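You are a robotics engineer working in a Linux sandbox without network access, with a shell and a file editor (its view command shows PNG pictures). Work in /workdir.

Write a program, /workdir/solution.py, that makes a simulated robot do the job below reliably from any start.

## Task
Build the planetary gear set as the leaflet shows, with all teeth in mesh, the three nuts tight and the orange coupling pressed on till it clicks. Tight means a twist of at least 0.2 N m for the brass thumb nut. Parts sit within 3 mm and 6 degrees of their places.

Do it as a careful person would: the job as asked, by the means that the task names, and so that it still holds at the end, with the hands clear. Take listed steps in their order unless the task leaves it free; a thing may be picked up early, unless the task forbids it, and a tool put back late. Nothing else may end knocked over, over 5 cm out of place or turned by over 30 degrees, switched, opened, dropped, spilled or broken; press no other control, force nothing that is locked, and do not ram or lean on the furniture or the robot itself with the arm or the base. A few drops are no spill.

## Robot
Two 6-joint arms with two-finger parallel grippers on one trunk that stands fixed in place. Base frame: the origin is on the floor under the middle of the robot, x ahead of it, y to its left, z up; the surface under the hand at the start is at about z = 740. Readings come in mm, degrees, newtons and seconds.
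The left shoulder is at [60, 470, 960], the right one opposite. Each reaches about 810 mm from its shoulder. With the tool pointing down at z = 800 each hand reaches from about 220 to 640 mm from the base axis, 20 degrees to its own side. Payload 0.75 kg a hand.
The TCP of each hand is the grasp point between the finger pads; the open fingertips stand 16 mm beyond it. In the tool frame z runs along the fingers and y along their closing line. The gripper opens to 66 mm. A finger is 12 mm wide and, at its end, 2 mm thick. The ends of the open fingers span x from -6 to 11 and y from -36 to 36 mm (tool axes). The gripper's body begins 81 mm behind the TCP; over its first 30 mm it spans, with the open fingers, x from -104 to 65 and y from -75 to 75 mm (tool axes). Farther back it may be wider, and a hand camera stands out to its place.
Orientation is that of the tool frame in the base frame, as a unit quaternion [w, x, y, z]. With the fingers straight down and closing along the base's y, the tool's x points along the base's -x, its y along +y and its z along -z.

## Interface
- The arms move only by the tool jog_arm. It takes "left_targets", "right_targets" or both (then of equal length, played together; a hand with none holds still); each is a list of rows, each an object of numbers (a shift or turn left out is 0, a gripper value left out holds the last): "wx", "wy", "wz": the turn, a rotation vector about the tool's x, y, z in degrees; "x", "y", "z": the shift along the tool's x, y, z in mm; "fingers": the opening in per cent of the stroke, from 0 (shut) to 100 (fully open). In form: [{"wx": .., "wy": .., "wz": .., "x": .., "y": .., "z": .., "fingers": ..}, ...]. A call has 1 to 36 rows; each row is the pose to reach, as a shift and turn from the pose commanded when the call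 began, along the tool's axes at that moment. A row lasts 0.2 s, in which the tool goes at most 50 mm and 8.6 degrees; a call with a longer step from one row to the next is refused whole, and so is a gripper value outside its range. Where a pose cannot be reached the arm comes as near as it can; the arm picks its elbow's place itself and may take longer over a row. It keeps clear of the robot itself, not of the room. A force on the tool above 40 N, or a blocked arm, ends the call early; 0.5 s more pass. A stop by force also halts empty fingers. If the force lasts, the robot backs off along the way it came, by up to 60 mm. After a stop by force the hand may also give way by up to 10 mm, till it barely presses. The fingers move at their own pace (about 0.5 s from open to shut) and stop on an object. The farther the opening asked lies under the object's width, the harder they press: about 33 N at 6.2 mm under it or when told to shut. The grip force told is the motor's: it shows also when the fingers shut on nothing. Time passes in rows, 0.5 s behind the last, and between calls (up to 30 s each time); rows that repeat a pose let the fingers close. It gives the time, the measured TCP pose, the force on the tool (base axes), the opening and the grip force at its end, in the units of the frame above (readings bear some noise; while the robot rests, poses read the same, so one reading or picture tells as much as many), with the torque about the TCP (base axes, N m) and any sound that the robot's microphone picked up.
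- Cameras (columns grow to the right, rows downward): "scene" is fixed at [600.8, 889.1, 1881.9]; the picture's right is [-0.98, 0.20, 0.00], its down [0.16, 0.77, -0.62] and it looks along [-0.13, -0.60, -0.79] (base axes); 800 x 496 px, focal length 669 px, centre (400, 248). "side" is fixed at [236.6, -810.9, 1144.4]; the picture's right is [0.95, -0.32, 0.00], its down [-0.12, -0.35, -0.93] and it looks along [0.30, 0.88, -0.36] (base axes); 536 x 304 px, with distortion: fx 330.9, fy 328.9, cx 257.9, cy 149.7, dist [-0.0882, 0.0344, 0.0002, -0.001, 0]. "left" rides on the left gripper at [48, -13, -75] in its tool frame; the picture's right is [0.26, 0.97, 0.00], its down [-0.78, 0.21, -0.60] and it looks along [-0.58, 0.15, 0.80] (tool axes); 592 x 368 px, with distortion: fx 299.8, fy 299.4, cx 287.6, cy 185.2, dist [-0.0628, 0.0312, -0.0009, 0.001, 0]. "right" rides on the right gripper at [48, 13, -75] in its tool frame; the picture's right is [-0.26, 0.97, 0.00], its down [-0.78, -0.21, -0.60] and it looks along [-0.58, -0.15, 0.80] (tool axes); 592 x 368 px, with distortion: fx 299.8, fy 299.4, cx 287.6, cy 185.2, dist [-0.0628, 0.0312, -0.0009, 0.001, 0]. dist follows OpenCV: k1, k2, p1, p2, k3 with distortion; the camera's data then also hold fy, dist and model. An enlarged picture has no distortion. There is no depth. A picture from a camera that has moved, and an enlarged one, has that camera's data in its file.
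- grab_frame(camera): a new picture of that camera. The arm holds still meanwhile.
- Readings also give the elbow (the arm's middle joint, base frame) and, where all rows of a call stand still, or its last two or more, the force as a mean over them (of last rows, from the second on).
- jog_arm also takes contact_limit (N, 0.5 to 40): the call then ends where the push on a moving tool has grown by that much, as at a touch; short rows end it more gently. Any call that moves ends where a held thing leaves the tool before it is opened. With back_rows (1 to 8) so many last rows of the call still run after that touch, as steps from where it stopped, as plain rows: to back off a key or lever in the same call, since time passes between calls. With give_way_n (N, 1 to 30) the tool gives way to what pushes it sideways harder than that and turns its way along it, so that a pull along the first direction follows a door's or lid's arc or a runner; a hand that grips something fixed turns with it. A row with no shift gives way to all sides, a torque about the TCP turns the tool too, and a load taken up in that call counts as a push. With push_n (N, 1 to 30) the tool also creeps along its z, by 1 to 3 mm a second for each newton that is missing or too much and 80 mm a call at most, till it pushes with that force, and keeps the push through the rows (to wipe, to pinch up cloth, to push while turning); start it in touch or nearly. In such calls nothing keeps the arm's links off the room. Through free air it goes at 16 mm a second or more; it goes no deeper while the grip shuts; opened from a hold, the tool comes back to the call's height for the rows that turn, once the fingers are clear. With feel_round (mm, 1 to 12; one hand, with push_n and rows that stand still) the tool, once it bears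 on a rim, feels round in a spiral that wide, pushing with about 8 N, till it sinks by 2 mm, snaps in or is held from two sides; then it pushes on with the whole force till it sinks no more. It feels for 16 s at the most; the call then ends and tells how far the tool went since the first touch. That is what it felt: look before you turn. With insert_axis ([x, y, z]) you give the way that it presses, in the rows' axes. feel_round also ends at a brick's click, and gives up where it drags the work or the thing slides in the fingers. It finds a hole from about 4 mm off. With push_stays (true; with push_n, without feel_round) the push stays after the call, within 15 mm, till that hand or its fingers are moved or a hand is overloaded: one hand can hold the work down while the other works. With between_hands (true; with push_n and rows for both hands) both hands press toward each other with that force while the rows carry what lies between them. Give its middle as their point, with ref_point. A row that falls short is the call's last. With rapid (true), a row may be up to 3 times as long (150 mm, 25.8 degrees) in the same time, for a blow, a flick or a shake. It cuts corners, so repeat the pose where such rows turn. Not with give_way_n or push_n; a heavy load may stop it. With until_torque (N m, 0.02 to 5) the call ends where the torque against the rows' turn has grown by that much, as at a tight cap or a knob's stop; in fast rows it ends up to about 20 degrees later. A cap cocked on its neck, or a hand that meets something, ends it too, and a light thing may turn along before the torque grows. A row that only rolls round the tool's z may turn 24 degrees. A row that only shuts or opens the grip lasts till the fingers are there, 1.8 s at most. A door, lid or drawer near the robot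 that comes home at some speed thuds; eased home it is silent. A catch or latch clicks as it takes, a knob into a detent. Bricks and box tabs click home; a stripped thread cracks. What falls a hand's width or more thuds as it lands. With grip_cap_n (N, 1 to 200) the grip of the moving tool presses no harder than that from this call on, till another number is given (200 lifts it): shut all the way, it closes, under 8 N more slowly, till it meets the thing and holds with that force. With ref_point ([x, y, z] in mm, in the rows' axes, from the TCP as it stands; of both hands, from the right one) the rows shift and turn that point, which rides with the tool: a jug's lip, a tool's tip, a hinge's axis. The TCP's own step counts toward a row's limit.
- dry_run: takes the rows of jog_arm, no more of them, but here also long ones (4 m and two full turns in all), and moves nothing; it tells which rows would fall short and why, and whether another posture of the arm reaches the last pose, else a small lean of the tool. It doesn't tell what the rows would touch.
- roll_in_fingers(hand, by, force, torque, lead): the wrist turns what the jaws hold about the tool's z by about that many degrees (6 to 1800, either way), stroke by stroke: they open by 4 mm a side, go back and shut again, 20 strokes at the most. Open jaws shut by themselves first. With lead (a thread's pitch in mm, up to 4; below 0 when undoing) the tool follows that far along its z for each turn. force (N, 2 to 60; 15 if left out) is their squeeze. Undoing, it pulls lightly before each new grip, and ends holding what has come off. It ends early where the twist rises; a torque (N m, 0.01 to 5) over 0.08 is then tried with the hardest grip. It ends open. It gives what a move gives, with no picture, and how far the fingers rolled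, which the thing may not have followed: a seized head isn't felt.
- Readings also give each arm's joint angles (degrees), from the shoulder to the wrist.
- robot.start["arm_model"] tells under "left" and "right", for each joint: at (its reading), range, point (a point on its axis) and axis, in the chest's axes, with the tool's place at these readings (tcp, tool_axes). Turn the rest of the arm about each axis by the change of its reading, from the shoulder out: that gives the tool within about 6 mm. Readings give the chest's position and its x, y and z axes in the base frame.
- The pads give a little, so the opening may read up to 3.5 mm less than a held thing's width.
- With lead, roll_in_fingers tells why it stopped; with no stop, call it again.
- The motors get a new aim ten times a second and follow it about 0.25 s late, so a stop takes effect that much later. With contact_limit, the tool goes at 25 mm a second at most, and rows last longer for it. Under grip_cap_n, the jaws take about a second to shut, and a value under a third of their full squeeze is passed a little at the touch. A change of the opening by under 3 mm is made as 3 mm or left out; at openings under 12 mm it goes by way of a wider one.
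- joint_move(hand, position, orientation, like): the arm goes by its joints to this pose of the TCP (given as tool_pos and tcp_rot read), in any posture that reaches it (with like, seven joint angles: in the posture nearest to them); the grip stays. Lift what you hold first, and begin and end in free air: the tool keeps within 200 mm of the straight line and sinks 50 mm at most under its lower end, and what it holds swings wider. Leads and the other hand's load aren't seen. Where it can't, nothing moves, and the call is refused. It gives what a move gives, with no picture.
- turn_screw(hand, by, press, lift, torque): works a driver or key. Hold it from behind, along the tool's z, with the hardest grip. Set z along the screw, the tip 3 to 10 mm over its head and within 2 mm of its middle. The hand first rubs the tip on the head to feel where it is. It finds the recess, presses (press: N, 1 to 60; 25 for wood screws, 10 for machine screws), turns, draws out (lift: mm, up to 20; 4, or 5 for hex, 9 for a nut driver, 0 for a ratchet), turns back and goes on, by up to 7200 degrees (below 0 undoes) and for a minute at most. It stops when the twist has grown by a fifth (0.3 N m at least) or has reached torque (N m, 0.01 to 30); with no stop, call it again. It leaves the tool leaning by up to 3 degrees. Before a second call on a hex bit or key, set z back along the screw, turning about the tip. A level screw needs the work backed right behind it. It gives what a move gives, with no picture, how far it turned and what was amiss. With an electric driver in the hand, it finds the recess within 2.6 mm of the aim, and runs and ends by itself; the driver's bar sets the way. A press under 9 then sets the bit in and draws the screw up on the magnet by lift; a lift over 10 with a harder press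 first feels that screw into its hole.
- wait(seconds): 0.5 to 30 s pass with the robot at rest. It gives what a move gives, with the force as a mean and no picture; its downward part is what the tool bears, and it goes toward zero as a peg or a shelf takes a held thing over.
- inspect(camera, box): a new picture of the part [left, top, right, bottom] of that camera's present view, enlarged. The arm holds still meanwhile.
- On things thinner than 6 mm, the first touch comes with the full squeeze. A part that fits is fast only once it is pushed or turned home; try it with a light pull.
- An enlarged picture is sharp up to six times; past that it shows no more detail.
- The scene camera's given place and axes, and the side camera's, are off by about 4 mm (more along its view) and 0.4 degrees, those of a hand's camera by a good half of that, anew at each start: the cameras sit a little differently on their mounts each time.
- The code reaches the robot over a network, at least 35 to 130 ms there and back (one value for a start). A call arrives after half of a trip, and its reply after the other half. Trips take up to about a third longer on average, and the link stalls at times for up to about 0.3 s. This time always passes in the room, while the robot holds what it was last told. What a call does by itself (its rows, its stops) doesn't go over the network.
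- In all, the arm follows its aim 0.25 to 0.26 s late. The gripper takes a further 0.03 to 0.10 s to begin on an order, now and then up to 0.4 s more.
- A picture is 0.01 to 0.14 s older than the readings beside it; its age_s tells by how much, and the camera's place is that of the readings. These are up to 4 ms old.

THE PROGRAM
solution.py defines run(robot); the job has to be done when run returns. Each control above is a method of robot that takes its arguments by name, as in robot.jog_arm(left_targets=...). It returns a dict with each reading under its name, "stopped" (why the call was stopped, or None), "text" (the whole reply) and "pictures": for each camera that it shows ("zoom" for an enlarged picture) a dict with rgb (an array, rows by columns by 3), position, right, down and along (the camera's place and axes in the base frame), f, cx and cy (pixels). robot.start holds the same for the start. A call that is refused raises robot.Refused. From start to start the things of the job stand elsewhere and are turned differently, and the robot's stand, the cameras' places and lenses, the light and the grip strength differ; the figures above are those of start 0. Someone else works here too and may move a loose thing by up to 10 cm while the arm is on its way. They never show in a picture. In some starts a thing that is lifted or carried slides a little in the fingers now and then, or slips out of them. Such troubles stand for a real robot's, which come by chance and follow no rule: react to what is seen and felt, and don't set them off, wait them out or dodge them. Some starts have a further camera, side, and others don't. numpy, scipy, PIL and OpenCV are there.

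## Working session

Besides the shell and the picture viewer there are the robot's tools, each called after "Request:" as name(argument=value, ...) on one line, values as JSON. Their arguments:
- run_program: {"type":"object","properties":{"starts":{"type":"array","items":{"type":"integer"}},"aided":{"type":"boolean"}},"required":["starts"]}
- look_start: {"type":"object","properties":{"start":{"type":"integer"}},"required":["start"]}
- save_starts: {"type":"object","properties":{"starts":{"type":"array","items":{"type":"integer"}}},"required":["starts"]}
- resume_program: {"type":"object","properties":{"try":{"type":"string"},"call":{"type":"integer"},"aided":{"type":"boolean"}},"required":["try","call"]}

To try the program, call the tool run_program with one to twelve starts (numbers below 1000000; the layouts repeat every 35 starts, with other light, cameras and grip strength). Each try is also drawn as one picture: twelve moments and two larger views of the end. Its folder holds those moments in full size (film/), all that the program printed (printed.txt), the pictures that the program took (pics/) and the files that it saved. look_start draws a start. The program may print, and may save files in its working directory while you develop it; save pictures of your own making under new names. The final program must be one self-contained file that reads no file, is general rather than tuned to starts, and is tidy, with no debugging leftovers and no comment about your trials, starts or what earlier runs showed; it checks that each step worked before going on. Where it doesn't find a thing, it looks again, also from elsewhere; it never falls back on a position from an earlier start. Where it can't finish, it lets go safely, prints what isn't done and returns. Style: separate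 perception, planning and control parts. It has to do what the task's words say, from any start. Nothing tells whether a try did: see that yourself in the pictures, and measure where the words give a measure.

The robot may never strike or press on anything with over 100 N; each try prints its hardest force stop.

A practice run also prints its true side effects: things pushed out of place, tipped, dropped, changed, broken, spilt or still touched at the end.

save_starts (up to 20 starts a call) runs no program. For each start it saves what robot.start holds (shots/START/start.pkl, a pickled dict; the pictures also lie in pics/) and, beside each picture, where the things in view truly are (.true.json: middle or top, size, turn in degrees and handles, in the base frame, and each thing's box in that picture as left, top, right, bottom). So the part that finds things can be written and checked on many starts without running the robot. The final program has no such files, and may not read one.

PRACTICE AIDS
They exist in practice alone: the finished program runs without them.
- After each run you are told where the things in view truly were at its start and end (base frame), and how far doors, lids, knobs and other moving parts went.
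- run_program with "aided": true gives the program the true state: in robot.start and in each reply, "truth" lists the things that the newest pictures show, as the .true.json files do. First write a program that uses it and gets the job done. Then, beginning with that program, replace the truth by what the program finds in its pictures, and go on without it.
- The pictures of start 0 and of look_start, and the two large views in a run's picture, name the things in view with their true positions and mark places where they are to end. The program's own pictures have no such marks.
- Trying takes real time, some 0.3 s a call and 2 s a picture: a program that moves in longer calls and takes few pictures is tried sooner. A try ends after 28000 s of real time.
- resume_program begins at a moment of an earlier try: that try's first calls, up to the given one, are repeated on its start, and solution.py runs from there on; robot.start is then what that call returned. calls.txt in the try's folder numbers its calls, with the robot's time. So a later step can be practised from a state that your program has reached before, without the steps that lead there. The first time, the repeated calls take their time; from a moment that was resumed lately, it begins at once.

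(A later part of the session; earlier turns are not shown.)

Request:
run_program(starts=[101,103,105,106,107,109,110,111,112,123,124,134])

```text
start 101: the program ran to its end; ended at 1700 s after 1029 calls; force stops 3, the hardest at 40 N; side effects: none; picture: runs/052_start101/film.png
truly, at the start (base frame, mm): gear housing middle [518.0, 43.0, 790.0], turned -83.0 degrees; large bearing middle [397.0, 405.0, 746.0], turned 28.0 degrees; planet carrier middle [628.0, 445.0, 762.0], turned 111.0 degrees; planet pin middle [434.0, 318.0, 756.0], turned -54.0 degrees; bronze bush middle [370.0, 17.0, 749.0], turned 172.0 degrees; planet gear middle [313.0, 340.0, 748.0], turned -167.0 degrees; planet pin middle [616.0, 332.0, 756.0], turned -94.0 degrees; bronze bush middle [614.0, 210.0, 749.0], turned -122.0 degrees; planet gear middle [476.0, 193.0, 748.0], turned 141.0 degrees; planet pin middle [408.0, 203.0, 756.0], turned 129.0 degrees; bronze bush middle [280.0, 263.0, 749.0], turned 55.0 degrees; planet gear middle [313.0, 424.0, 748.0], turned 17.0 degrees; ring gear middle [539.0, -315.0, 749.0], turned -66.0 degrees; sun gear shaft middle [332.0, 88.0, 775.0], turned -119.0 degrees; carrier top middle [296.0, -344.0, 745.0], turned 5.0 degrees; housing cover middle [363.0, -188.0, 756.0], turned -85.0 degrees
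truly, at the end (base frame, mm): gear housing middle [391.0, 135.0, 790.0], turned -87.0 degrees; large bearing middle [392.0, 131.0, 776.0], turned -8.0 degrees; planet carrier middle [390.0, 138.0, 793.0], turned 99.0 degrees; planet pin middle [387.0, 160.0, 802.0], turned -71.0 degrees; bronze bush middle [387.0, 160.0, 803.0], turned -101.0 degrees; planet gear middle [387.0, 160.0, 804.0], turned 167.0 degrees; bronze bush middle [367.0, 112.0, 803.0], turned -147.0 degrees; planet gear middle [419.0, 119.0, 804.0], turned 143.0 degrees; planet pin middle [419.0, 120.0, 802.0], turned 129.0 degrees; bronze bush middle [419.0, 119.0, 803.0], turned 72.0 degrees; planet gear middle [368.0, 112.0, 804.0], turned 24.0 degrees; ring gear middle [391.0, 141.0, 803.0], turned -87.0 degrees; sun gear shaft middle [391.0, 131.0, 831.0], turned -117.0 degrees; carrier top middle [390.0, 138.0, 816.0], turned 98.0 degrees; housing cover middle [391.0, 140.0, 828.0], turned -87.0 degrees; small bearing middle [392.0, 130.0, 844.0], turned 124.0 degrees
Trying again: the thumb nut slipped out of the fingers.
Trying again: the thumb nut slipped out of the fingers.
Trying again: the fingers missed the thumb nut.
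Trying again: the small bearing slipped out of the fingers.
Trying again: the thumb nut slipped out of the fingers.
The gear set is built.

start 103: the program ran to its end; ended at 1373 s after 891 calls; force stops 0; side effects: none; picture: runs/052_start103/film.png
truly, at the start (base frame, mm): gear housing middle [492.0, 153.0, 790.0], turned -92.0 degrees; large bearing middle [323.0, 147.0, 746.0], turned -24.0 degrees; planet carrier middle [628.0, 512.0, 762.0], turned -53.0 degrees; planet pin middle [419.0, 331.0, 756.0], turned -36.0 degrees; bronze bush middle [283.0, 236.0, 749.0], turned 63.0 degrees; planet gear middle [472.0, 594.0, 748.0], turned 136.0 degrees; planet pin middle [407.0, 386.0, 756.0], turned -73.0 degrees; bronze bush middle [374.0, 257.0, 749.0], turned 135.0 degrees; planet gear middle [252.0, 321.0, 748.0], turned -157.0 degrees; planet pin middle [386.0, 155.0, 756.0], turned -60.0 degrees; bronze bush middle [312.0, 413.0, 749.0], turned 102.0 degrees; planet gear middle [395.0, 513.0, 748.0], turned 15.0 degrees; ring gear middle [537.0, -21.0, 749.0], turned -86.0 degrees; sun gear shaft middle [469.0, 440.0, 775.0], turned -117.0 degrees; carrier top middle [705.0, -140.0, 745.0], turned 36.0 degrees; housing cover middle [340.0, -49.0, 756.0], turned -85.0 degrees
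truly, at the end (base frame, mm): gear housing middle [455.0, 185.0, 790.0], turned -89.0 degrees; large bearing middle [456.0, 181.0, 776.0], turned -9.0 degrees; planet carrier middle [450.0, 177.0, 793.0], turned -148.0 degrees; planet pin middle [455.0, 211.0, 802.0], turned -63.0 degrees; bronze bush middle [483.0, 167.0, 803.0], turned 73.0 degrees; planet gear middle [482.0, 167.0, 804.0], turned 75.0 degrees; planet pin middle [483.0, 167.0, 802.0], turned -94.0 degrees; bronze bush middle [454.0, 211.0, 803.0], turned 136.0 degrees; planet gear middle [431.0, 165.0, 804.0], turned -140.0 degrees; planet pin middle [431.0, 165.0, 802.0], turned -69.0 degrees; bronze bush middle [431.0, 165.0, 803.0], turned 104.0 degrees; planet gear middle [454.0, 211.0, 804.0], turned -44.0 degrees; ring gear middle [455.0, 191.0, 803.0], turned -89.0 degrees; sun gear shaft middle [456.0, 181.0, 831.0], turned -155.0 degrees; carrier top middle [456.0, 189.0, 816.0], turned 93.0 degrees; housing cover middle [455.0, 191.0, 828.0], turned -89.0 degrees
The gear set is built.

start 105: the program ran to its end; ended at 1711 s after 1024 calls; force stops 3, the hardest at 40 N; side effects: none; picture: runs/052_start105/film.png
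truly, at the start (base frame, mm): gear housing middle [489.0, 44.0, 790.0], turned -92.0 degrees; large bearing middle [431.0, 230.0, 746.0], turned -111.0 degrees; planet carrier middle [472.0, 442.0, 762.0], turned 176.0 degrees; planet pin middle [543.0, 169.0, 756.0], turned -72.0 degrees; bronze bush middle [491.0, 276.0, 749.0], turned 170.0 degrees; planet gear middle [297.0, 392.0, 748.0], turned -13.0 degrees; planet pin middle [671.0, 353.0, 756.0], turned -100.0 degrees; bronze bush middle [373.0, 359.0, 749.0], turned -44.0 degrees; planet gear middle [324.0, -14.0, 748.0], turned -109.0 degrees; planet pin middle [438.0, 351.0, 756.0], turned 20.0 degrees; bronze bush middle [477.0, 369.0, 749.0], turned 54.0 degrees; planet gear middle [404.0, 308.0, 748.0], turned 176.0 degrees; ring gear middle [522.0, -142.0, 749.0], turned 6.0 degrees; sun gear shaft middle [278.0, 331.0, 775.0], turned 134.0 degrees; carrier top middle [599.0, -301.0, 745.0], turned 168.0 degrees; housing cover middle [318.0, -160.0, 756.0], turned -86.0 degrees
truly, at the end (base frame, mm): gear housing middle [416.0, 134.0, 790.0], turned -92.0 degrees; large bearing middle [415.0, 130.0, 776.0], turned -114.0 degrees; planet carrier middle [415.0, 138.0, 793.0], turned 90.0 degrees; planet pin middle [441.0, 115.0, 802.0], turned -78.0 degrees; bronze bush middle [415.0, 160.0, 803.0], turned 131.0 degrees; planet gear middle [390.0, 115.0, 804.0], turned -12.0 degrees; planet pin middle [389.0, 115.0, 802.0], turned -143.0 degrees; bronze bush middle [390.0, 115.0, 803.0], turned -40.0 degrees; planet gear middle [441.0, 115.0, 804.0], turned -110.0 degrees; planet pin middle [415.0, 160.0, 802.0], turned -13.0 degrees; bronze bush middle [441.0, 115.0, 803.0], turned 22.0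 degrees; planet gear middle [415.0, 160.0, 804.0], turned 127.0 degrees; ring gear middle [407.0, 126.0, 803.0], turned 15.0 degrees; sun gear shaft middle [415.0, 130.0, 831.0], turned 123.0 degrees; carrier top middle [409.0, 127.0, 816.0], turned -151.0 degrees; housing cover middle [416.0, 140.0, 828.0], turned -92.0 degrees
Trying again: the fingers missed the large bearing.
Trying again: the large bearing is not where it was.
Trying again: the ring gear is not where it was.
Trying again: the ring gear does not sit in its place.
Trying again: the small bearing slipped out of the fingers.
The gear set is built.

start 106: the program ran to its end; ended at 1168 s after 724 calls; force stops 0; side effects: none; picture: runs/052_start106/film.png
truly, at the start (base frame, mm): gear housing middle [481.0, 157.0, 790.0], turned -93.0 degrees; large bearing middle [362.0, 578.0, 746.0], turned -2.0 degrees; planet carrier middle [451.0, 393.0, 762.0], turned 17.0 degrees; planet pin middle [664.0, 554.0, 756.0], turned 63.0 degrees; bronze bush middle [634.0, 187.0, 749.0], turned 168.0 degrees; planet gear middle [376.0, 503.0, 748.0], turned 103.0 degrees; planet pin middle [592.0, 316.0, 756.0], turned -123.0 degrees; bronze bush middle [368.0, 384.0, 749.0], turned -138.0 degrees; planet gear middle [284.0, 470.0, 748.0], turned -98.0 degrees; planet pin middle [590.0, 162.0, 756.0], turned -52.0 degrees; bronze bush middle [363.0, 181.0, 749.0], turned 62.0 degrees; planet gear middle [353.0, 254.0, 748.0], turned 53.0 degrees; ring gear middle [546.0, -64.0, 749.0], turned 13.0 degrees; sun gear shaft middle [279.0, 390.0, 775.0], turned -138.0 degrees; carrier top middle [427.0, -276.0, 745.0], turned 95.0 degrees; housing cover middle [347.0, -86.0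, 756.0], turned 148.0 degrees
truly, at the end (base frame, mm): gear housing middle [462.0, 177.0, 790.0], turned -91.0 degrees; large bearing middle [463.0, 172.0, 776.0], turned -60.0 degrees; planet carrier middle [469.0, 169.0, 793.0], turned -31.0 degrees; planet pin middle [436.0, 158.0, 802.0], turned 0.0 degrees; bronze bush middle [436.0, 158.0, 803.0], turned 124.0 degrees; planet gear middle [464.0, 202.0, 804.0], turned 54.0 degrees; planet pin middle [488.0, 157.0, 802.0], turned -143.0 degrees; bronze bush middle [464.0, 202.0, 803.0], turned -173.0 degrees; planet gear middle [436.0, 158.0, 804.0], turned -114.0 degrees; planet pin middle [464.0, 202.0, 802.0], turned -26.0 degrees; bronze bush middle [489.0, 157.0, 803.0], turned 112.0 degrees; planet gear middle [489.0, 156.0, 804.0], turned 54.0 degrees; ring gear middle [454.0, 168.0, 803.0], turned 29.0 degrees; sun gear shaft middle [462.0, 172.0, 831.0], turned -167.0 degrees; carrier top middle [456.0, 169.0, 816.0], turned -151.0 degrees; housing cover middle [471.0, 167.0, 828.0], turned 149.0 degrees
Stopping: the thumb nut cannot be taken.
Not mounted: thumb nut, orange coupling.

start 107: the program ran to its end; ended at 1387 s after 862 calls; force stops 1, the hardest at 40 N; side effects: none; picture: runs/052_start107/film.png
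truly, at the start (base frame, mm): gear housing middle [502.0, 111.0, 790.0], turned -89.0 degrees; large bearing middle [347.0, 76.0, 746.0], turned -113.0 degrees; planet carrier middle [593.0, 296.0, 764.0], turned 176.0 degrees; planet pin middle [340.0, 510.0, 756.0], turned -127.0 degrees; bronze bush middle [418.0, 362.0, 749.0], turned -2.0 degrees; planet gear middle [285.0, 447.0, 748.0], turned -24.0 degrees; planet pin middle [731.0, 399.0, 756.0], turned -83.0 degrees; bronze bush middle [622.0, 211.0, 749.0], turned 23.0 degrees; planet gear middle [316.0, 234.0, 748.0], turned 75.0 degrees; planet pin middle [484.0, 235.0, 756.0], turned 84.0 degrees; bronze bush middle [421.0, 430.0, 749.0], turned -80.0 degrees; planet gear middle [679.0, 420.0, 748.0], turned -153.0 degrees; ring gear middle [541.0, -71.0, 749.0], turned 6.0 degrees; sun gear shaft middle [343.0, 303.0, 775.0], turned 169.0 degrees; carrier top middle [608.0, -201.0, 745.0], turned 78.0 degrees; housing cover middle [355.0, -117.0, 756.0], turned -86.0 degrees
truly, at the end (base frame, mm): gear housing middle [464.0, 155.0, 790.0], turned -86.0 degrees; large bearing middle [464.0, 151.0, 776.0], turned -142.0 degrees; planet carrier middle [464.0, 158.0, 793.0], turned 91.0 degrees; planet pin middle [491.0, 136.0, 802.0], turned -172.0 degrees; bronze bush middle [464.0, 180.0, 803.0], turned -36.0 degrees; planet gear middle [464.0, 180.0, 804.0], turned -81.0 degrees; planet pin middle [464.0, 180.0, 802.0], turned -86.0 degrees; bronze bush middle [439.0, 135.0, 803.0], turned 7.0 degrees; planet gear middle [491.0, 136.0, 804.0], turned 88.0 degrees; planet pin middle [439.0, 135.0, 802.0], turned 101.0 degrees; bronze bush middle [491.0, 136.0, 803.0], turned -114.0 degrees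; planet gear middle [439.0, 135.0, 804.0], turned -129.0 degrees; ring gear middle [456.0, 145.0, 803.0], turned 34.0 degrees; sun gear shaft middle [464.0, 151.0, 831.0], turned 167.0 degrees; carrier top middle [464.0, 158.0, 816.0], turned 91.0 degrees; housing cover middle [464.0, 161.0, 828.0], turned -86.0 degrees
Trying again: the planet carrier is not where it was.
Trying again: the planet gear slipped out of the fingers.
The gear set is built.

start 109: the program ran to its end; ended at 1452 s after 905 calls; force stops 6, the hardest at 40 N; side effects: none; picture: runs/052_start109/film.png
truly, at the start (base frame, mm): gear housing middle [538.0, 54.0, 790.0], turned -179.0 degrees; large bearing middle [415.0, 259.0, 746.0], turned 153.0 degrees; planet carrier middle [386.0, 391.0, 762.0], turned -112.0 degrees; planet pin middle [591.0, 163.0, 756.0], turned 113.0 degrees; bronze bush middle [629.0, 288.0, 749.0], turned -55.0 degrees; planet gear middle [394.0, 187.0, 748.0], turned -153.0 degrees; planet pin middle [722.0, 371.0, 756.0], turned 117.0 degrees; bronze bush middle [679.0, 316.0, 749.0], turned 114.0 degrees; planet gear middle [437.0, 483.0, 748.0], turned -11.0 degrees; planet pin middle [484.0, 297.0, 756.0], turned 44.0 degrees; bronze bush middle [331.0, 86.0, 749.0], turned -60.0 degrees; planet gear middle [342.0, 259.0, 748.0], turned -93.0 degrees; ring gear middle [528.0, -143.0, 749.0], turned -72.0 degrees; sun gear shaft middle [276.0, 196.0, 775.0], turned -153.0 degrees; carrier top middle [732.0, -265.0, 745.0], turned 50.0 degrees; housing cover middle [357.0, -205.0, 756.0], turned -91.0 degrees
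truly, at the end (base frame, mm): gear housing middle [427.0, 134.0, 790.0], turned -177.0 degrees; large bearing middle [423.0, 134.0, 776.0], turned 167.0 degrees; planet carrier middle [419.0, 128.0, 793.0], turned -128.0 degrees; planet pin middle [405.0, 110.0, 802.0], turned 88.0 degrees; bronze bush middle [453.0, 129.0, 803.0], turned -83.0 degrees; planet gear middle [405.0, 110.0, 804.0], turned 155.0 degrees; planet pin middle [453.0, 130.0, 802.0], turned 93.0 degrees; bronze bush middle [405.0, 110.0, 803.0], turned 82.0 degrees; planet gear middle [412.0, 161.0, 804.0], turned -61.0 degrees; planet pin middle [412.0, 161.0, 802.0], turned 17.0 degrees; bronze bush middle [412.0, 161.0, 803.0], turned -53.0 degrees; planet gear middle [453.0, 129.0, 804.0], turned -108.0 degrees; ring gear middle [418.0, 142.0, 803.0], turned -57.0 degrees; sun gear shaft middle [423.0, 134.0, 831.0], turned -148.0 degrees; carrier top middle [421.0, 140.0, 816.0], turned 113.0 degrees; housing cover middle [418.0, 142.0, 828.0], turned -57.0 degrees
Trying again: the planet pin is not where it was.
Trying again: the planet pin is not where it was.
Trying again: the planet pin is not where it was.
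Trying again: the bronze bush is not where it was.
The gear set is built.

start 110: the program ran to its end; ended at 1199 s after 739 calls; force stops 17, the hardest at 40 N; side effects: none; picture: runs/052_start110/film.png
truly, at the start (base frame, mm): gear housing middle [516.0, -10.0, 790.0], turned -83.0 degrees; large bearing middle [455.0, 314.0, 746.0], turned -2.0 degrees; planet carrier middle [672.0, 276.0, 762.0], turned 14.0 degrees; planet pin middle [480.0, 255.0, 756.0], turned -140.0 degrees; bronze bush middle [367.0, 88.0, 749.0], turned 97.0 degrees; planet gear middle [397.0, 391.0, 748.0], turned 33.0 degrees; planet pin middle [373.0, 127.0, 756.0], turned 163.0 degrees; bronze bush middle [271.0, 133.0, 749.0], turned -154.0 degrees; planet gear middle [668.0, 378.0, 748.0], turned -21.0 degrees; planet pin middle [418.0, 229.0, 756.0], turned 178.0 degrees; bronze bush middle [614.0, 114.0, 749.0], turned 148.0 degrees; planet gear middle [350.0, 32.0, 748.0], turned -69.0 degrees; ring gear middle [555.0, -187.0, 749.0], turned -89.0 degrees; sun gear shaft middle [426.0, 177.0, 775.0], turned -133.0 degrees; carrier top middle [617.0, -370.0, 745.0], turned -102.0 degrees; housing cover middle [360.0, -264.0, 756.0], turned 79.0 degrees
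truly, at the end (base frame, mm): gear housing middle [393.0, -83.0, 790.0], turned -82.0 degrees; large bearing middle [394.0, -87.0, 776.0], turned -50.0 degrees; planet carrier middle [400.0, -90.0, 793.0], turned -26.0 degrees; planet pin middle [369.0, -104.0, 802.0], turned 165.0 degrees; bronze bush middle [369.0, -104.0, 803.0], turned 80.0 degrees; planet gear middle [397.0, 391.0, 748.0], turned 33.0 degrees; planet pin middle [360.0, -84.0, 779.0], turned 140.0 degrees; bronze bush middle [360.0, -81.0, 779.0], turned 128.0 degrees; planet gear middle [668.0, 378.0, 748.0], turned -21.0 degrees; planet pin middle [421.0, -100.0, 802.0], turned 143.0 degrees; bronze bush middle [391.0, -58.0, 803.0], turned 149.0 degrees; planet gear middle [279.0, 75.0, 748.0], turned -75.0 degrees; ring gear middle [555.0, -187.0, 749.0], turned -89.0 degrees; sun gear shaft middle [426.0, 177.0, 775.0], turned -133.0 degrees; carrier top middle [617.0, -370.0, 745.0], turned -102.0 degrees; housing cover middle [360.0, -264.0, 756.0], turned 79.0 degrees
Trying again: the bronze bush does not sit in its place.
Trying again: the bronze bush caught on its way in.
Stopping: no bronze bush was found standing.
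Not mounted: bronze bush, planet gear, ring gear, sun gear shaft, carrier top, housing cover, small bearing, thumb nut, orange coupling.

start 111: the program ran to its end; ended at 1652 s after 979 calls; force stops 7, the hardest at 40 N; side effects: none; picture: runs/052_start111/film.png
truly, at the start (base frame, mm): gear housing middle [504.0, 49.0, 790.0], turned -94.0 degrees; large bearing middle [677.0, 280.0, 746.0], turned 130.0 degrees; planet carrier middle [434.0, 302.0, 762.0], turned -37.0 degrees; planet pin middle [274.0, 216.0, 756.0], turned 70.0 degrees; bronze bush middle [626.0, 128.0, 749.0], turned -93.0 degrees; planet gear middle [301.0, 429.0, 748.0], turned 25.0 degrees; planet pin middle [359.0, 220.0, 756.0], turned -73.0 degrees; bronze bush middle [373.0, 69.0, 749.0], turned 49.0 degrees; planet gear middle [342.0, 282.0, 748.0], turned 69.0 degrees; planet pin middle [397.0, 166.0, 756.0], turned 81.0 degrees; bronze bush middle [274.0, 331.0, 749.0], turned 65.0 degrees; planet gear middle [465.0, 206.0, 748.0], turned -160.0 degrees; ring gear middle [572.0, -165.0, 749.0], turned 0.0 degrees; sun gear shaft middle [266.0, 29.0, 775.0], turned 47.0 degrees; carrier top middle [518.0, -408.0, 745.0], turned -37.0 degrees; housing cover middle [388.0, -160.0, 756.0], turned -89.0 degrees
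truly, at the end (base frame, mm): gear housing middle [394.0, 136.0, 790.0], turned -93.0 degrees; large bearing middle [394.0, 131.0, 776.0], turned 120.0 degrees; planet carrier middle [401.0, 127.0, 793.0], turned -32.0 degrees; planet pin middle [396.0, 161.0, 802.0], turned 64.0 degrees; bronze bush middle [368.0, 118.0, 803.0], turned -126.0 degrees; planet gear middle [368.0, 118.0, 804.0], turned 26.0 degrees; planet pin middle [368.0, 117.0, 802.0], turned -84.0 degrees; bronze bush middle [419.0, 115.0, 803.0], turned 81.0 degrees; planet gear middle [396.0, 161.0, 804.0], turned 28.0 degrees; planet pin middle [420.0, 115.0, 802.0], turned 78.0 degrees; bronze bush middle [396.0, 161.0, 803.0], turned 46.0 degrees; planet gear middle [419.0, 115.0, 804.0], turned 172.0 degrees; ring gear middle [402.0, 126.0, 803.0], turned 147.0 degrees; housing cover middle [395.0, 141.0, 828.0], turned -93.0 degrees; small bearing middle [394.0, 131.0, 844.0], turned 104.0 degrees; brass thumb nut middle [397.0, 197.0, 838.0], turned -59.0 degrees
Trying again: the planet gear slipped out of the fingers.
Trying again: the thumb nut slipped out of the fingers.
The gear set is built.

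start 112: the program ran to its end; ended at 1402 s after 890 calls; force stops 2, the hardest at 40 N; side effects: none; picture: runs/052_start112/film.png
truly, at the start (base frame, mm): gear housing middle [503.0, 134.0, 790.0], turned 3.0 degrees; large bearing middle [354.0, 168.0, 746.0], turned -163.0 degrees; planet carrier middle [305.0, 497.0, 762.0], turned 97.0 degrees; planet pin middle [617.0, 477.0, 756.0], turned 89.0 degrees; bronze bush middle [646.0, 229.0, 749.0], turned 87.0 degrees; planet gear middle [473.0, 508.0, 748.0], turned 154.0 degrees; planet pin middle [566.0, 271.0, 756.0], turned 102.0 degrees; bronze bush middle [320.0, 324.0, 749.0], turned -87.0 degrees; planet gear middle [290.0, 229.0, 748.0], turned -96.0 degrees; planet pin middle [343.0, 217.0, 756.0], turned 1.0 degrees; bronze bush middle [383.0, 283.0, 749.0], turned -73.0 degrees; planet gear middle [667.0, 439.0, 748.0], turned -46.0 degrees; ring gear middle [525.0, -35.0, 749.0], turned -90.0 degrees; sun gear shaft middle [440.0, 275.0, 775.0], turned -146.0 degrees; carrier top middle [576.0, -311.0, 745.0], turned 131.0 degrees; housing cover middle [362.0, -110.0, 756.0], turned -80.0 degrees
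truly, at the end (base frame, mm): gear housing middle [464.0, 160.0, 790.0], turned 3.0 degrees; large bearing middle [468.0, 160.0, 776.0], turned -138.0 degrees; planet carrier middle [471.0, 166.0, 793.0], turned 63.0 degrees; planet pin middle [482.0, 186.0, 802.0], turned 42.0 degrees; bronze bush middle [439.0, 158.0, 803.0], turned 99.0 degrees; planet gear middle [485.0, 135.0, 804.0], turned 121.0 degrees; planet pin middle [485.0, 135.0, 802.0], turned 89.0 degrees; bronze bush middle [482.0, 186.0, 803.0], turned -91.0 degrees; planet gear middle [439.0, 158.0, 804.0], turned -94.0 degrees; planet pin middle [438.0, 158.0, 802.0], turned 5.0 degrees; bronze bush middle [485.0, 134.0, 803.0], turned -81.0 degrees; planet gear middle [482.0, 187.0, 804.0], turned -23.0 degrees; ring gear middle [472.0, 169.0, 803.0], turned -117.0 degrees; sun gear shaft middle [468.0, 160.0, 831.0], turned -162.0 degrees; carrier top middle [461.0, 159.0, 816.0], turned -177.0 degrees; housing cover middle [458.0, 159.0, 828.0], turned 2.0 degrees
Trying again: the planet gear slipped out of the fingers.
Trying again: the planet gear is not where it was.
The gear set is built.

start 123: the program ran to its end; ended at 1545 s after 991 calls; force stops 29, the hardest at 40 N; side effects: none; picture: runs/052_start123/film.png
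truly, at the start (base frame, mm): gear housing middle [609.0, 64.0, 790.0], turned 144.0 degrees; large bearing middle [475.0, 354.0, 746.0], turned -152.0 degrees; planet carrier middle [762.0, 246.0, 762.0], turned 105.0 degrees; planet pin middle [443.0, 164.0, 756.0], turned -67.0 degrees; bronze bush middle [577.0, 393.0, 749.0], turned -127.0 degrees; planet gear middle [409.0, -5.0, 748.0], turned 143.0 degrees; planet pin middle [458.0, 2.0, 756.0], turned 112.0 degrees; bronze bush middle [524.0, 244.0, 749.0], turned 127.0 degrees; planet gear middle [414.0, 250.0, 748.0], turned -159.0 degrees; planet pin middle [469.0, 228.0, 756.0], turned -171.0 degrees; bronze bush middle [503.0, 470.0, 749.0], turned 151.0 degrees; planet gear middle [402.0, 396.0, 748.0], turned 101.0 degrees; ring gear middle [617.0, -150.0, 749.0], turned -93.0 degrees; sun gear shaft middle [581.0, 265.0, 775.0], turned -11.0 degrees; carrier top middle [655.0, -318.0, 745.0], turned 148.0 degrees; housing cover middle [453.0, -148.0, 756.0], turned -87.0 degrees
truly, at the end (base frame, mm): gear housing middle [461.0, 191.0, 790.0], turned 145.0 degrees; large bearing middle [458.0, 194.0, 776.0], turned -141.0 degrees; planet carrier middle [464.0, 189.0, 793.0], turned -33.0 degrees; planet pin middle [483.0, 177.0, 802.0], turned -67.0 degrees; bronze bush middle [459.0, 223.0, 803.0], turned -163.0 degrees; planet gear middle [431.0, 179.0, 804.0], turned -171.0 degrees; planet pin middle [459.0, 223.0, 802.0], turned 143.0 degrees; bronze bush middle [431.0, 179.0, 803.0], turned 130.0 degrees; planet gear middle [459.0, 223.0, 804.0], turned 166.0 degrees; planet pin middle [431.0, 180.0, 802.0], turned 164.0 degrees; bronze bush middle [483.0, 177.0, 803.0], turned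 118.0 degrees; planet gear middle [483.0, 177.0, 804.0], turned 70.0 degrees; ring gear middle [459.0, 204.0, 803.0], turned -95.0 degrees; sun gear shaft middle [458.0, 193.0, 831.0], turned -14.0 degrees; carrier top middle [451.0, 190.0, 816.0], turned -152.0 degrees; housing cover middle [459.0, 203.0, 828.0], turned -95.0 degrees
Trying again: the fingers missed the gear housing.
The gear set is built.

start 124: the program ran to its end; ended at 1478 s after 933 calls; force stops 3, the hardest at 40 N; side effects: none; picture: runs/052_start124/film.png
truly, at the start (base frame, mm): gear housing middle [486.0, 63.0, 790.0], turned -1.0 degrees; large bearing middle [341.0, 437.0, 746.0], turned 67.0 degrees; planet carrier middle [422.0, 242.0, 762.0], turned 45.0 degrees; planet pin middle [503.0, 180.0, 756.0], turned 51.0 degrees; bronze bush middle [503.0, 522.0, 749.0], turned -109.0 degrees; planet gear middle [301.0, 366.0, 748.0], turned 123.0 degrees; planet pin middle [280.0, 218.0, 756.0], turned -13.0 degrees; bronze bush middle [451.0, 357.0, 749.0], turned 84.0 degrees; planet gear middle [283.0, 258.0, 748.0], turned 87.0 degrees; planet pin middle [637.0, 192.0, 756.0], turned 126.0 degrees; bronze bush middle [374.0, 349.0, 749.0], turned 69.0 degrees; planet gear middle [337.0, 235.0, 748.0], turned -15.0 degrees; ring gear middle [545.0, -109.0, 749.0], turned -93.0 degrees; sun gear shaft middle [279.0, 8.0, 775.0], turned 69.0 degrees; carrier top middle [546.0, -251.0, 745.0], turned -82.0 degrees; housing cover middle [346.0, -178.0, 756.0], turned -82.0 degrees
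truly, at the end (base frame, mm): gear housing middle [402.0, 127.0, 790.0], turned -3.0 degrees; large bearing middle [406.0, 127.0, 776.0], turned 28.0 degrees; planet carrier middle [410.0, 133.0, 793.0], turned 57.0 degrees; planet pin middle [420.0, 100.0, 802.0], turned 38.0 degrees; planet gear middle [422.0, 152.0, 804.0], turned 67.0 degrees; planet pin middle [422.0, 151.0, 802.0], turned -6.0 degrees; bronze bush middle [376.0, 128.0, 803.0], turned 55.0 degrees; planet gear middle [377.0, 128.0, 804.0], turned 90.0 degrees; planet pin middle [376.0, 128.0, 802.0], turned 73.0 degrees; bronze bush middle [422.0, 151.0, 803.0], turned 4.0 degrees; planet gear middle [420.0, 100.0, 804.0], turned -30.0 degrees; ring gear middle [396.0, 127.0, 803.0], turned -3.0 degrees; sun gear shaft middle [406.0, 127.0, 831.0], turned 96.0 degrees; carrier top middle [409.0, 119.0, 816.0], turned -63.0 degrees; housing cover middle [396.0, 127.0, 828.0], turned -3.0 degrees; small bearing middle [406.0, 127.0, 844.0], turned 45.0 degrees
Trying again: the ring gear is not where it was.
The gear set is built.

start 134: the program ran to its end; ended at 1526 s after 971 calls; force stops 2, the hardest at 40 N; side effects: none; picture: runs/052_start134/film.png
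truly, at the start (base frame, mm): gear housing middle [514.0, 133.0, 790.0], turned 163.0 degrees; large bearing middle [438.0, 460.0, 746.0], turned 27.0 degrees; planet carrier middle [628.0, 468.0, 762.0], turned 15.0 degrees; planet pin middle [363.0, 221.0, 756.0], turned -77.0 degrees; bronze bush middle [331.0, 467.0, 749.0], turned -24.0 degrees; planet gear middle [313.0, 89.0, 748.0], turned -123.0 degrees; planet pin middle [480.0, 359.0, 756.0], turned 151.0 degrees; bronze bush middle [464.0, 577.0, 749.0], turned -100.0 degrees; planet gear middle [559.0, 556.0, 748.0], turned 120.0 degrees; planet pin middle [645.0, 376.0, 756.0], turned -101.0 degrees; bronze bush middle [304.0, 409.0, 749.0], turned 59.0 degrees; planet gear middle [363.0, 384.0, 748.0], turned 38.0 degrees; ring gear middle [549.0, -104.0, 749.0], turned 103.0 degrees; sun gear shaft middle [317.0, 168.0, 775.0], turned 97.0 degrees; carrier top middle [301.0, -350.0, 745.0], turned 57.0 degrees; housing cover middle [353.0, -55.0, 756.0], turned -85.0 degrees
truly, at the end (base frame, mm): gear housing middle [464.0, 162.0, 790.0], turned 160.0 degrees; large bearing middle [461.0, 163.0, 776.0], turned -6.0 degrees; planet carrier middle [468.0, 161.0, 793.0], turned -16.0 degrees; planet pin middle [439.0, 143.0, 802.0], turned -71.0 degrees; bronze bush middle [454.0, 193.0, 803.0], turned -59.0 degrees; planet gear middle [453.0, 193.0, 804.0], turned -111.0 degrees; planet pin middle [489.0, 155.0, 802.0], turned 131.0 degrees; bronze bush middle [489.0, 156.0, 803.0], turned -151.0 degrees; planet gear middle [489.0, 156.0, 804.0], turned 81.0 degrees; planet pin middle [454.0, 193.0, 802.0], turned -159.0 degrees; bronze bush middle [439.0, 143.0, 803.0], turned 77.0 degrees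; planet gear middle [439.0, 143.0, 804.0], turned 56.0 degrees; ring gear middle [470.0, 160.0, 803.0], turned 160.0 degrees; sun gear shaft middle [461.0, 164.0, 831.0], turned 104.0 degrees; carrier top middle [459.0, 171.0, 816.0], turned 104.0 degrees; housing cover middle [459.0, 173.0, 828.0], turned -80.0 degrees
Trying again: the thumb nut slipped out of the fingers.
Trying again: the thumb nut does not come down on the table.
The gear set is built.
```

```bash
cd /workdir; tail -12 runs/052_start106/log.txt | cut -c1-200; grep -E "identify.*thumb|SETUP|CARRY|DRAG" runs/052_start106/log.txt | cut -c1-170; echo; grep -nE "MOUNT|CARRY|MISHAP|DRAG|SEARCH|CHECK|SETUP" runs/052_start110/log.txt | cut -c1-150 | head -50
```

```text
 708 1144.4  roll 2 Tz 0.23 w 24.8 False
 709 1145.6  roll 2 Tz 0.25 w 24.8 False
 710 1146.7  roll 2 Tz 0.27 w 24.8 False
 711 1147.7  roll 2 Tz 0.35 w 24.8 False
 712 1148.7  roll 2 Tz 0.35 w 24.8 False
 713 1150.0  roll 2 Tz 0.34 w 24.8 False
 714 1151.0  roll 2 Tz 0.27 w 24.8 False
 715 1152.0  roll 2 Tz 0.27 w 24.8 False
 716 1153.1  roll 2 Tz 0.26 w 24.8 False
 722 1160.3   asm 0.88 n34 [-0.3  0.1 -0.2] carrier 0.00 59.2
 723 1160.3  seated 0.80 n80 [-0.5  0.2  1.6  0.1  0.   0. ]
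 724 1167.7 END real 2048 cpu 91
  25   45.0 identify (280 467) a1330 r30 planet gear [-0.06, 0.1] | planet gear 0.83 n86 thumb nut 0.41 n80 bronze bush 0.33 n98 2.1s
  28   45.0 identify (451 309) a815 r23 thumb nut [0.08, -0.63] | thumb nut 0.78 n80 planet gear 0.28 n86 planet carrier 0.24 n208 0.5s
  29   45.0 identify (398 310) a804 r23 thumb nut [0.08, -0.63] | thumb nut 0.77 n80 planet gear 0.30 n87 planet pin 0.22 n82 2.0s
  30   45.0 identify (357 181) a534 r19 bronze bush [0.21, -0.38] | bronze bush 0.80 n104 planet pin 0.36 n83 thumb nut 0.36 n80 0.4s
  31   45.0 identify (600 63) a492 r21 thumb nut [0.05, -0.51] | thumb nut 0.81 n69 planet gear 0.30 n67 bronze bush 0.26 n80 0.6s
  33   45.0 identify (592 159) a422 r19 planet pin [-0.17, 0.32] | planet pin 0.76 n80 thumb nut 0.18 n80 bronze bush 0.17 n91 0.6s
  34   45.0 identify (600 317) a332 r16 planet pin [-0.2, 0.39] | planet pin 0.72 n80 thumb nut 0.21 n80 sun gear shaft 0.15 n119 0.6s
  39   59.1 identify (373 499) a1110 r28 planet gear [-0.04, 0.11] | planet gear 0.78 n88 thumb nut 0.31 n80 planet pin 0.28 n82 0.5s
  41   59.1 identify (667 557) a461 r20 planet pin [-0.17, 0.33] | planet pin 0.80 n78 bronze bush 0.26 n99 thumb nut 0.18 n80 1.3s
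  48   67.0 identify (711 -122) a153 r14 None  | thumb nut 0.31 n80 sun gear shaft 0.28 n52 orange coupling 0.24 n96 0.4s
  73  108.4 identify (698 -566) a352 r33 None  | planet pin 0.22 n78 orange coupling 0.22 n105 thumb nut 0.18 n80 0.3s
  74  108.4 identify (313 -565) a142 r28 None  | thumb nut 0.24 n80 planet pin 0.21 n82 bronze bush 0.18 n99 0.2s
  75  108.4 identify (250 -565) a138 r24 None  | planet pin 0.26 n82 thumb nut 0.16 n80 bronze bush 0.15 n99 0.2s
  76  108.4 identify (396 -122) a99 r12 None  | thumb nut 0.33 n80 planet pin 0.27 n83 planet gear 0.24 n86 0.4s
  77  108.4 identify (232 -549) a42 r7 None  | planet pin 0.22 n82 bronze bush 0.15 n99 thumb nut 0.15 n80 0.1s
  87  127.3 SETUP left missing [] 22
  87  127.3 CARRY left bronze bush (358 179) cost 0.6 head -89 lean 0 -> (300 180)
 102  165.5 DRAG left gear housing (473 153) cost 5.3 head 30 lean 0 -> (458 179) side 1
 357  535.7 DRAG right ring gear (550 -64) cost 19.6 head -28 lean 0 -> (463 -173) side -1
 378  570.4 CARRY right housing cover (332 -80) cost 3.9 head 55 lean 0 -> (350 -420)
 392  604.0 CARRY right ring gear (463 -172) cost 10.0 head -24 lean 0 -> (280 -30)
 469  725.4 CARRY right carrier top (422 -283) cost 3.6 head 27 lean 0 -> (290 0)
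 509  791.4 CARRY right housing cover (351 -420) cost 4.0 head 10 lean 0 -> (280 0)
 551  859.9 CARRY right small bearing (617 -199) cost 8.5 head 26 lean 12 -> (290 -20)

63:  88  131.2 SETUP right missing [] 22
65:  88  131.2 CARRY right orange coupling (329 -70) cost 0.8 head 56 lean 0 -> (410 -370)
73: 103  160.1 CARRY left planet gear (341 19) cost 0.8 head -58 lean 0 -> (280 70)
80: 118  188.0 DRAG right gear housing (518 -22) cost 7.5 head 97 lean 6 -> (368 -78) side 1
102: 170  261.2 DRAG right gear housing (480 -46) cost 6.8 head 98 lean 0 -> (352 -67) side 1
112: 216  321.1 DRAG right gear housing (440 -64) cost 5.2 head 99 lean 0 -> (388 -93) side 1
119: 241  357.7 CARRY left large bearing (455 297) cost 7.0 head -24 lean 0 -> (300 20)
127: 257  389.5 MOUNT right large bearing (299 19) cost 4.0 head 64 lean 0 -> (394 -93)
140: 280  428.1 CARRY left planet carrier (664 250) cost 8.3 head -20 lean 30 -> (270 -160)
149: 296  461.5 MOUNT right planet carrier (269 -161) cost 0.2 head 41 lean 0 -> (394 -93)
162: 319  494.5 MOUNT right planet pin (367 111) cost 3.2 head 62 lean 24 -> (391 -63)
174: 343  524.2 CARRY left planet pin (480 237) cost 3.0 head -29 lean 0 -> (300 20)
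181: 358  554.6 MOUNT right planet pin (300 19) cost 0.0 head 64 lean 0 -> (370 -112)
192: 380  586.8 CARRY left planet pin (416 214) cost 3.1 head -36 lean 0 -> (300 20)
199: 395  615.5 MOUNT right planet pin (300 19) cost 0.1 head 64 lean 0 -> (421 -105)
210: 417  647.8 MOUNT right bronze bush (360 73) cost 1.8 head 61 lean 12 -> (370 -111)
224: 443  680.6 MOUNT right bronze bush (266 122) cost 2.6 head 101 lean 12 -> (389 -63)
243: 473  721.0 !! MISHAP the bronze bush does not sit in its place
244: 473  721.0 SEARCH bronze bush
298: 569  900.7 CARRY left bronze bush (618 104) cost 7.2 head -33 lean 24 -> (330 30)
305: 585  929.8 MOUNT right bronze bush (329 28) cost 0.6 head 92 lean 0 -> (395 -62)
333: 622  990.7 !! MISHAP the bronze bush caught on its way in
337: 630 1005.2 MOUNT right bronze bush (268 -169) cost 0.4 head 70 lean 0 -> (394 -63)
351: 655 1035.5 SEARCH bronze bush
```

```bash
cd /workdir; sed -n '224,246p;305,352p' runs/052_start110/log.txt | cut -c1-170; ls runs/052_start110/d | sed -n '/^04[5-7]/p' | tr '\n' ' '; grep -E "MOUNT.*thumb" runs/052_start106/log.txt
```

```text
 443  680.6 MOUNT right bronze bush (266 122) cost 2.6 head 101 lean 12 -> (389 -63)
 445  686.8  loose 0.74 [ 7.9  6.1  0.1  0.  -0.1 -0. ]
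 450  693.0  gripped w 13.1 F 33.0 err [0.2 1.7 2.3]
 451  694.8  ~off r [2.1 3.3 5.4] [0.01, 1.05, -3.08, -0.28, 1.33, 0.28] sag [0.1, -0.9, 1.3, -0.1, -0.9, 0.1] True
 452  694.8  held 0.91 n71 [-0.5  0.5 -0.3  0.5  0.9 -0.1]
 453  700.4  ~off r [ 1.2  1.6 -4.2] [-0.06, 1.24, -1.48, 0.26, 1.18, 0.02] sag [0.1, -0.1, 0.2, -0.0, -0.1, 0.1] True
 454  700.4  held 0.88 n73 [ 0.  -0.9  0.7 -1.1  0.1 -0.1]
 455  700.4  align [-0.6 -0.3 29.5 -1.9  0.1 -0.3] asm 0.77 n141 [-0.3  0.1 -0.2] carrier 0.69 61.1
 457  701.9  align [ 0.6  1.2 28.9 -0.   0.1  0.1] asm 0.77 n135 [-0.2 -0.1  0.2] carrier 0.69 61.0
 459  703.1  align [ 0.2 -0.3 28.  -0.   0.   0. ] asm 0.73 n136 [-0.1  0.   0. ] carrier 0.70 61.1
 460  704.9  sink 18.0 [-0.  -0.9 16.2 -0.2 -0.2  0. ] F [1.8 2.2 3.5]
 461  706.9  sink 4.2 [-0.1 -1.   1.7 -0.3 -0.2  0.2] F [0.5 1.4 3.5]
 466  712.1   asm 0.77 n74 [-0.2 -0.5  0.3] carrier 0.00 61.1
 467  712.1  seated 0.00 n0 [-0.4 -1.8  3.1  0.2 -0.1  0.2]
 468  715.6  ~off r [6.9 9.1 6. ] [0.04, 1.45, -3.44, -0.19, 1.71, 0.36] sag [0.1, -0.6, 1.0, -0.1, -0.6, 0.1] True
 469  715.6   asm 0.71 n285 [0.3 0.2 0.2] carrier 0.61 50.9
 470  715.6  seated 0.38 n82 [-2.7 -4.5  1.3  2.3 -0.3  0.2]
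 472  721.0   asm 0.71 n251 [-0.2 -0.1 -0.4] carrier 0.68 51.2
 473  721.0  seated 0.35 n78 [ 0.2  0.2 -0.5  0.7  0.2 -0. ]
 473  721.0 !! MISHAP the bronze bush does not sit in its place
 473  721.0 SEARCH bronze bush
 476  724.8 identify (619 109) a164 r15 bronze bush [0.21, -0.3] | bronze bush 0.71 n82 planet pin 0.40 n67 planet gear 0.37 n65 0.8s
 476  724.8 scanned right (369 -109) missing 1
 585  929.8 MOUNT right bronze bush (329 28) cost 0.6 head 92 lean 0 -> (395 -62)
 588  941.4  loose 0.79 [-0.8  1.1 -0.2  0.  -0.  -0. ]
 591  945.4  gripped w 13.1 F 33.2 err [ 0.7 -0.4 -0.6]
 593  947.2  held 0.83 n70 [-0.5 -0.5  2.2 -1.6  0.9 -0. ]
 595  951.4  held 0.79 n68 [ 0.5  0.9 -1.1  1.1 -1.1  0. ]
 596  951.4  align [ 1.8  0.  32.6  1.4 -1.3 -0.3] asm 0.66 n142 [-0.   0.  -0.3] carrier 0.65 51.3
 598  952.9  align [ 1.5 -0.1 32.3  0.2 -0.3 -0.2] asm 0.68 n141 [-0.  -0.3 -0.2] carrier 0.62 51.3
 600  954.0  align [ 1.5  0.2 32.3  0.1 -0.3 -0. ] asm 0.68 n138 [-0.1 -0.2 -0.2] carrier 0.62 51.5
 602  955.2  align [ 0.6  1.4 31.4  0.3 -0.1  0.2] asm 0.67 n140 [ 0.  -0.1 -0.5] carrier 0.33 52.0
 604  956.5  align [-0.4  1.8 30.8  0.1  0.1 -0. ] asm 0.63 n144 [-0.  -0.  -0.2] carrier 0.32 52.6
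 605  958.8  sink 18.0 [-3.6  4.  21.2  0.5 -0.   0.5] F [3.3 5.2 7.5]
 606  958.8  held 0.82 n68 [-0.1  0.   0.1  0.1  0.2 -0. ]
 607  961.0  sink 9.1 [-0.7  5.3 18.7  1.3 -0.4  0. ] F [ 3.6  5.2 13.5]
 608  961.0  held 0.67 n67 [-0.   0.2  0.1  0.8  0.6 -0. ]
 609  965.1  ! work 1.5 4 [-5.2 -1.  16.4 -0.4  0.3  0.2] F [-3.  -2.5  8.1]
 610  966.7  sink 9.1 [-1.4  2.  16.4  0.6 -0.1  0.1] F [-3.  -2.9 13.6]
 611  966.7  held 0.74 n73 [-0.6  1.1  2.4 11.5  0.5  0.2]
 612  971.1  ! work 3.0 6 [-5.5 -2.3 18.  -0.7  0.6 -0.1] F [ -9.1 -11.1  10.9]
 613  972.9  sink 9.1 [-1.2  2.1 17.9  0.4 -0.1  0.1] F [ 3.3  5.6 17. ]
 614  972.9  held 0.65 n75 [-0.2  0.5 -0.1  5.2  1.   0.2]
 615  977.3  ! work 1.5 9 [-4.6 -1.2 15.4 -0.6  0.6 -0. ] F [ 4.   6.3 18.7]
 616  978.7  sink 9.1 [-2.4  1.3 15.6  0.4  0.1  0.2] F [ 7.1 10.4 14.4]
 617  978.7  held 0.51 n81 [ 2.2  1.3 -4.5  6.7 -3.8 -0.7]
 618  981.4  sink 0.3 [-7.7 -4.4 12.7  2.1 -0.4  0.9] F [-0.1  2.9 13.7]
 619  981.4  held 0.59 n71 [-0.2  2.6  1.3  8.5  0.   0. ]
 620  985.9  ! work 1.5 4 [-11.4 -37.6  11.2   0.2   0.3   0.3] F [-1.8 -0.7  4.2]
 621  990.7  sink 0.3 [ -9.3 -31.8  12.1   2.   -0.4   0.2] F [-21.  -29.6   7. ]
 622  990.7  held 0.70 n66 [ 1.7  3.3  2.8 10.8 -7.1 -2.6]
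 622  990.7 !! MISHAP the bronze bush caught on its way in
 625  998.4  held 0.65 n68 [ 0.  -1.4 -1.3 -2.9 -1.   0.3]
 626  999.9  sink 6.0 [-2.  -1.2  4.6 -0.  -0.2  0.2] F [1.6 3.8 0.8]
 627 1001.3  sink -3.0 [-2.   0.7 -0.4  0.1 -0.6 -0.4] F [ -7.1 -10.1   8.5]
 630 1005.2 MOUNT right bronze bush (268 -169) cost 0.4 head 70 lean 0 -> (394 -63)
 632 1009.8  loose 0.77 [-3.6  3.4  0.1 -0.  -0.1  0. ]
 635 1013.7  gripped w 13.2 F 32.9 err [0.8 1.3 0.2]
 637 1015.5  held 0.79 n71 [-0.7 -0.5  1.5 -1.2  1.5 -0. ]
 639 1020.7  held 0.78 n69 [ 0.7  0.7 -1.1  0.6 -1.3  0.1]
 640 1020.7  align [ 1.6 -2.5 29.5  0.  -1.3 -0.1] asm 0.69 n153 [-0.1 -0.1 -0.1] carrier 0.62 57.4
 642 1022.2  align [-1.5 -0.4 29.6 -0.1 -0.   0.5] asm 0.69 n154 [-0.1 -0.2 -0. ] carrier 0.64 57.3
 644 1023.3  align [-1.3 -0.2 29.6 -0.  -0.1  0. ] asm 0.69 n154 [-0.2 -0.1  0. ] carrier 0.64 57.3
 646 1024.5  align [-0.3 -0.1 29.6  0.1 -0.1  0. ] asm 0.68 n151 [-0.2 -0.  -0.1] carrier 0.65 57.2
 647 1026.4  sink 18.0 [-2.1 -2.3 15.6 -0.2  0.4  0.1] F [-2.7 -3.1  1.6]
 648 1028.5  sink 3.6 [ 0.1 -1.1  4.1 -0.2  0.1  0.2] F [-4.  -4.7  2.3]
 649 1029.9  sink -3.0 [-0.2 -1.4 -0.2 -0.2  0.   0.1] F [-2.6 -4.4  8.6]
 654 1035.5   asm 0.72 n216 [-0.1 -0.5  0.1] carrier 0.62 57.1
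 655 1035.5  seated 0.76 n81 [-0.3 -1.3  0.1  0.5 -0.3  0.1]
 655 1035.5 SEARCH bronze bush
 659 1040.5 identify (588 196) a348 r40 None  | bronze bush 0.45 n64 TOPPLED180 bronze bush 0.43 n70 thumb nut 0.33 n30 1.0s
0452_held.jpg 0454_held.jpg 0455_align.jpg 0457_align.jpg 0459_align.jpg 0467_seated.jpg 0470_seated.jpg 0473_seated.jpg 0476_id.jpg 0479_id.jpg  588  928.0 MOUNT left thumb nut (398 310) cost 0.3 head -10 lean 0 -> (458 239)
 646 1031.7 MOUNT left thumb nut (451 309) cost 1.5 head -37 lean 0 -> (512 138)
```

```bash
cd /workdir; cat dev/pp.py | head -30; python dev/pp.py 3 0.7 052_start110:459 052_start110:466 052_start110:467 052_start110:469 052_start110:470 052_start110:472 052_start110:473 052_start110:596 052_start110:604; grep -E "^46[0-5] " runs/052_start110/texts.txt | cut -c1-420
```

```text
"""pp.py cols scale run:call ... -> v/t.png ; raw pictures of these calls"""
import sys, glob, cv2, numpy as np
def pic_file(run, call):
    L = [l.split() for l in open(f'/workdir/runs/{run}/calls.txt')]
    calls = [int(l[0]) for l in L if l[-1] == 'inspect']
    fs = sorted(glob.glob(f'/workdir/runs/{run}/pics/*zoom.png'), key=lambda f: int(f.split('/')[-1].split('_')[0]))
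    calls = calls[len(calls) - len(fs):]
    return fs[max(i for i, c in enumerate(calls) if c <= call)]
if __name__ == '__main__':
    cols, sc = int(sys.argv[1]), float(sys.argv[2]); ims = []
    for a in sys.argv[3:]:
        run, call = a.split(':'); dbg = call.startswith('d'); call = int(call.lstrip('d'))
        f = sorted(glob.glob(f'/workdir/runs/{run}/d/{call:04d}_*'))[0] if dbg else pic_file(run, call)
        im = cv2.resize(cv2.imread(f), (int(592 * sc), int(368 * sc)), interpolation=cv2.INTER_CUBIC if sc > 1 else cv2.INTER_AREA)
        cv2.putText(im, a[4:], (4, im.shape[0] - 6), 0, 0.45, (0, 0, 255), 1); ims.append(im)
    ims += [ims[0] * 0] * (-len(ims) % cols)
    cv2.imwrite('/workdir/v/t.png', np.vstack([np.hstack(ims[i:i + cols]) for i in range(0, len(ims), cols)]))
460 "t: 704.9\nleft_tool_pos: [324.9, 436.9, 984.4]\nleft_tcp_rot: [-0.001, 0.125, 0.991, 0.049]\nleft_wrist_force: [0.7, -0.4, -0.6]\nleft_torque: [-0.01, 0.0, -0.02]\nleft_gripper_width: 65.8\nleft_grip_force: 0.1\nleft_joint angles: [11.3, -15.0, 0.0, 120.9, -5.8, 74.7, -1.5]\nleft_elbow: [40.2, 474.1, 1264.9]\nright_tool_pos: [387.2, -51.9, 839.0]\nright_tcp_rot: [0.115, -0.45, 0.885, 0.042]\nright_wrist_force: [
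461 "t: 706.9\nleft_tool_pos: [324.9, 436.9, 984.4]\nleft_tcp_rot: [-0.001, 0.125, 0.991, 0.049]\nleft_wrist_force: [0.3, -0.3, 0.5]\nleft_torque: [0.0, 0.03, -0.03]\nleft_gripper_width: 65.8\nleft_grip_force: 0.0\nleft_joint angles: [11.3, -15.0, 0.0, 120.9, -5.8, 74.7, -1.5]\nleft_elbow: [40.2, 474.1, 1264.9]\nright_tool_pos: [387.2, -51.9, 824.5]\nright_tcp_rot: [0.114, -0.451, 0.884, 0.042]\nright_wrist_force: [0
462 "t: 707.9\nleft_tool_pos: [324.9, 436.9, 984.5]\nleft_tcp_rot: [-0.001, 0.125, 0.991, 0.049]\nleft_wrist_force: [-0.2, -0.8, -0.6]\nleft_torque: [0.02, -0.04, 0.0]\nleft_gripper_width: 65.8\nleft_grip_force: 0.0\nleft_joint angles: [11.3, -15.0, 0.0, 120.9, -5.8, 74.7, -1.5]\nleft_elbow: [40.2, 474.1, 1264.9]\nright_tool_pos: [397.2, -45.8, 838.5]\nright_tcp_rot: [0.123, -0.448, 0.884, 0.046]\nright_wrist_force: 
463 "t: 708.9\nleft_tool_pos: [324.9, 436.9, 984.5]\nleft_tcp_rot: [-0.001, 0.125, 0.991, 0.049]\nleft_wrist_force: [0.4, -0.8, 0.3]\nleft_mean force: [0.62, -0.33, 0.04]\nleft_torque: [-0.02, -0.02, -0.02]\nleft_gripper_width: 65.8\nleft_grip_force: 0.1\nleft_joint angles: [11.3, -15.0, 0.0, 120.9, -5.8, 74.7, -1.5]\nleft_elbow: [40.2, 474.1, 1264.9]\nright_tool_pos: [397.5, -44.9, 838.5]\nright_tcp_rot: [0.126, -0.
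464 "t: 710.9\nleft_tool_pos: [324.9, 436.9, 984.5]\nleft_tcp_rot: [-0.001, 0.125, 0.991, 0.049]\nleft_wrist_force: [0.7, -0.3, -0.4]\nleft_torque: [0.0, 0.02, 0.0]\nleft_gripper_width: 65.8\nleft_grip_force: 0.1\nleft_joint angles: [11.3, -15.0, 0.0, 120.9, -5.8, 74.7, -1.5]\nleft_elbow: [40.2, 474.1, 1264.9]\nright_tool_pos: [403.2, -38.3, 876.3]\nright_tcp_rot: [0.127, -0.446, 0.885, 0.045]\nright_wrist_force: [1.
465 "t: 712.1\nleft_tool_pos: [324.9, 436.9, 984.5]\nleft_tcp_rot: [-0.001, 0.125, 0.991, 0.049]\nleft_wrist_force: [0.5, 0.0, -0.7]\nleft_torque: [0.01, -0.01, 0.0]\nleft_gripper_width: 65.8\nleft_grip_force: 0.0\nleft_joint angles: [11.3, -15.0, 0.0, 120.9, -5.8, 74.7, -1.5]\nleft_elbow: [40.2, 474.1, 1264.9]\nright_tool_pos: [407.3, -31.9, 919.5]\nright_tcp_rot: [0.126, -0.448, 0.884, 0.047]\nright_wrist_force: [0
```

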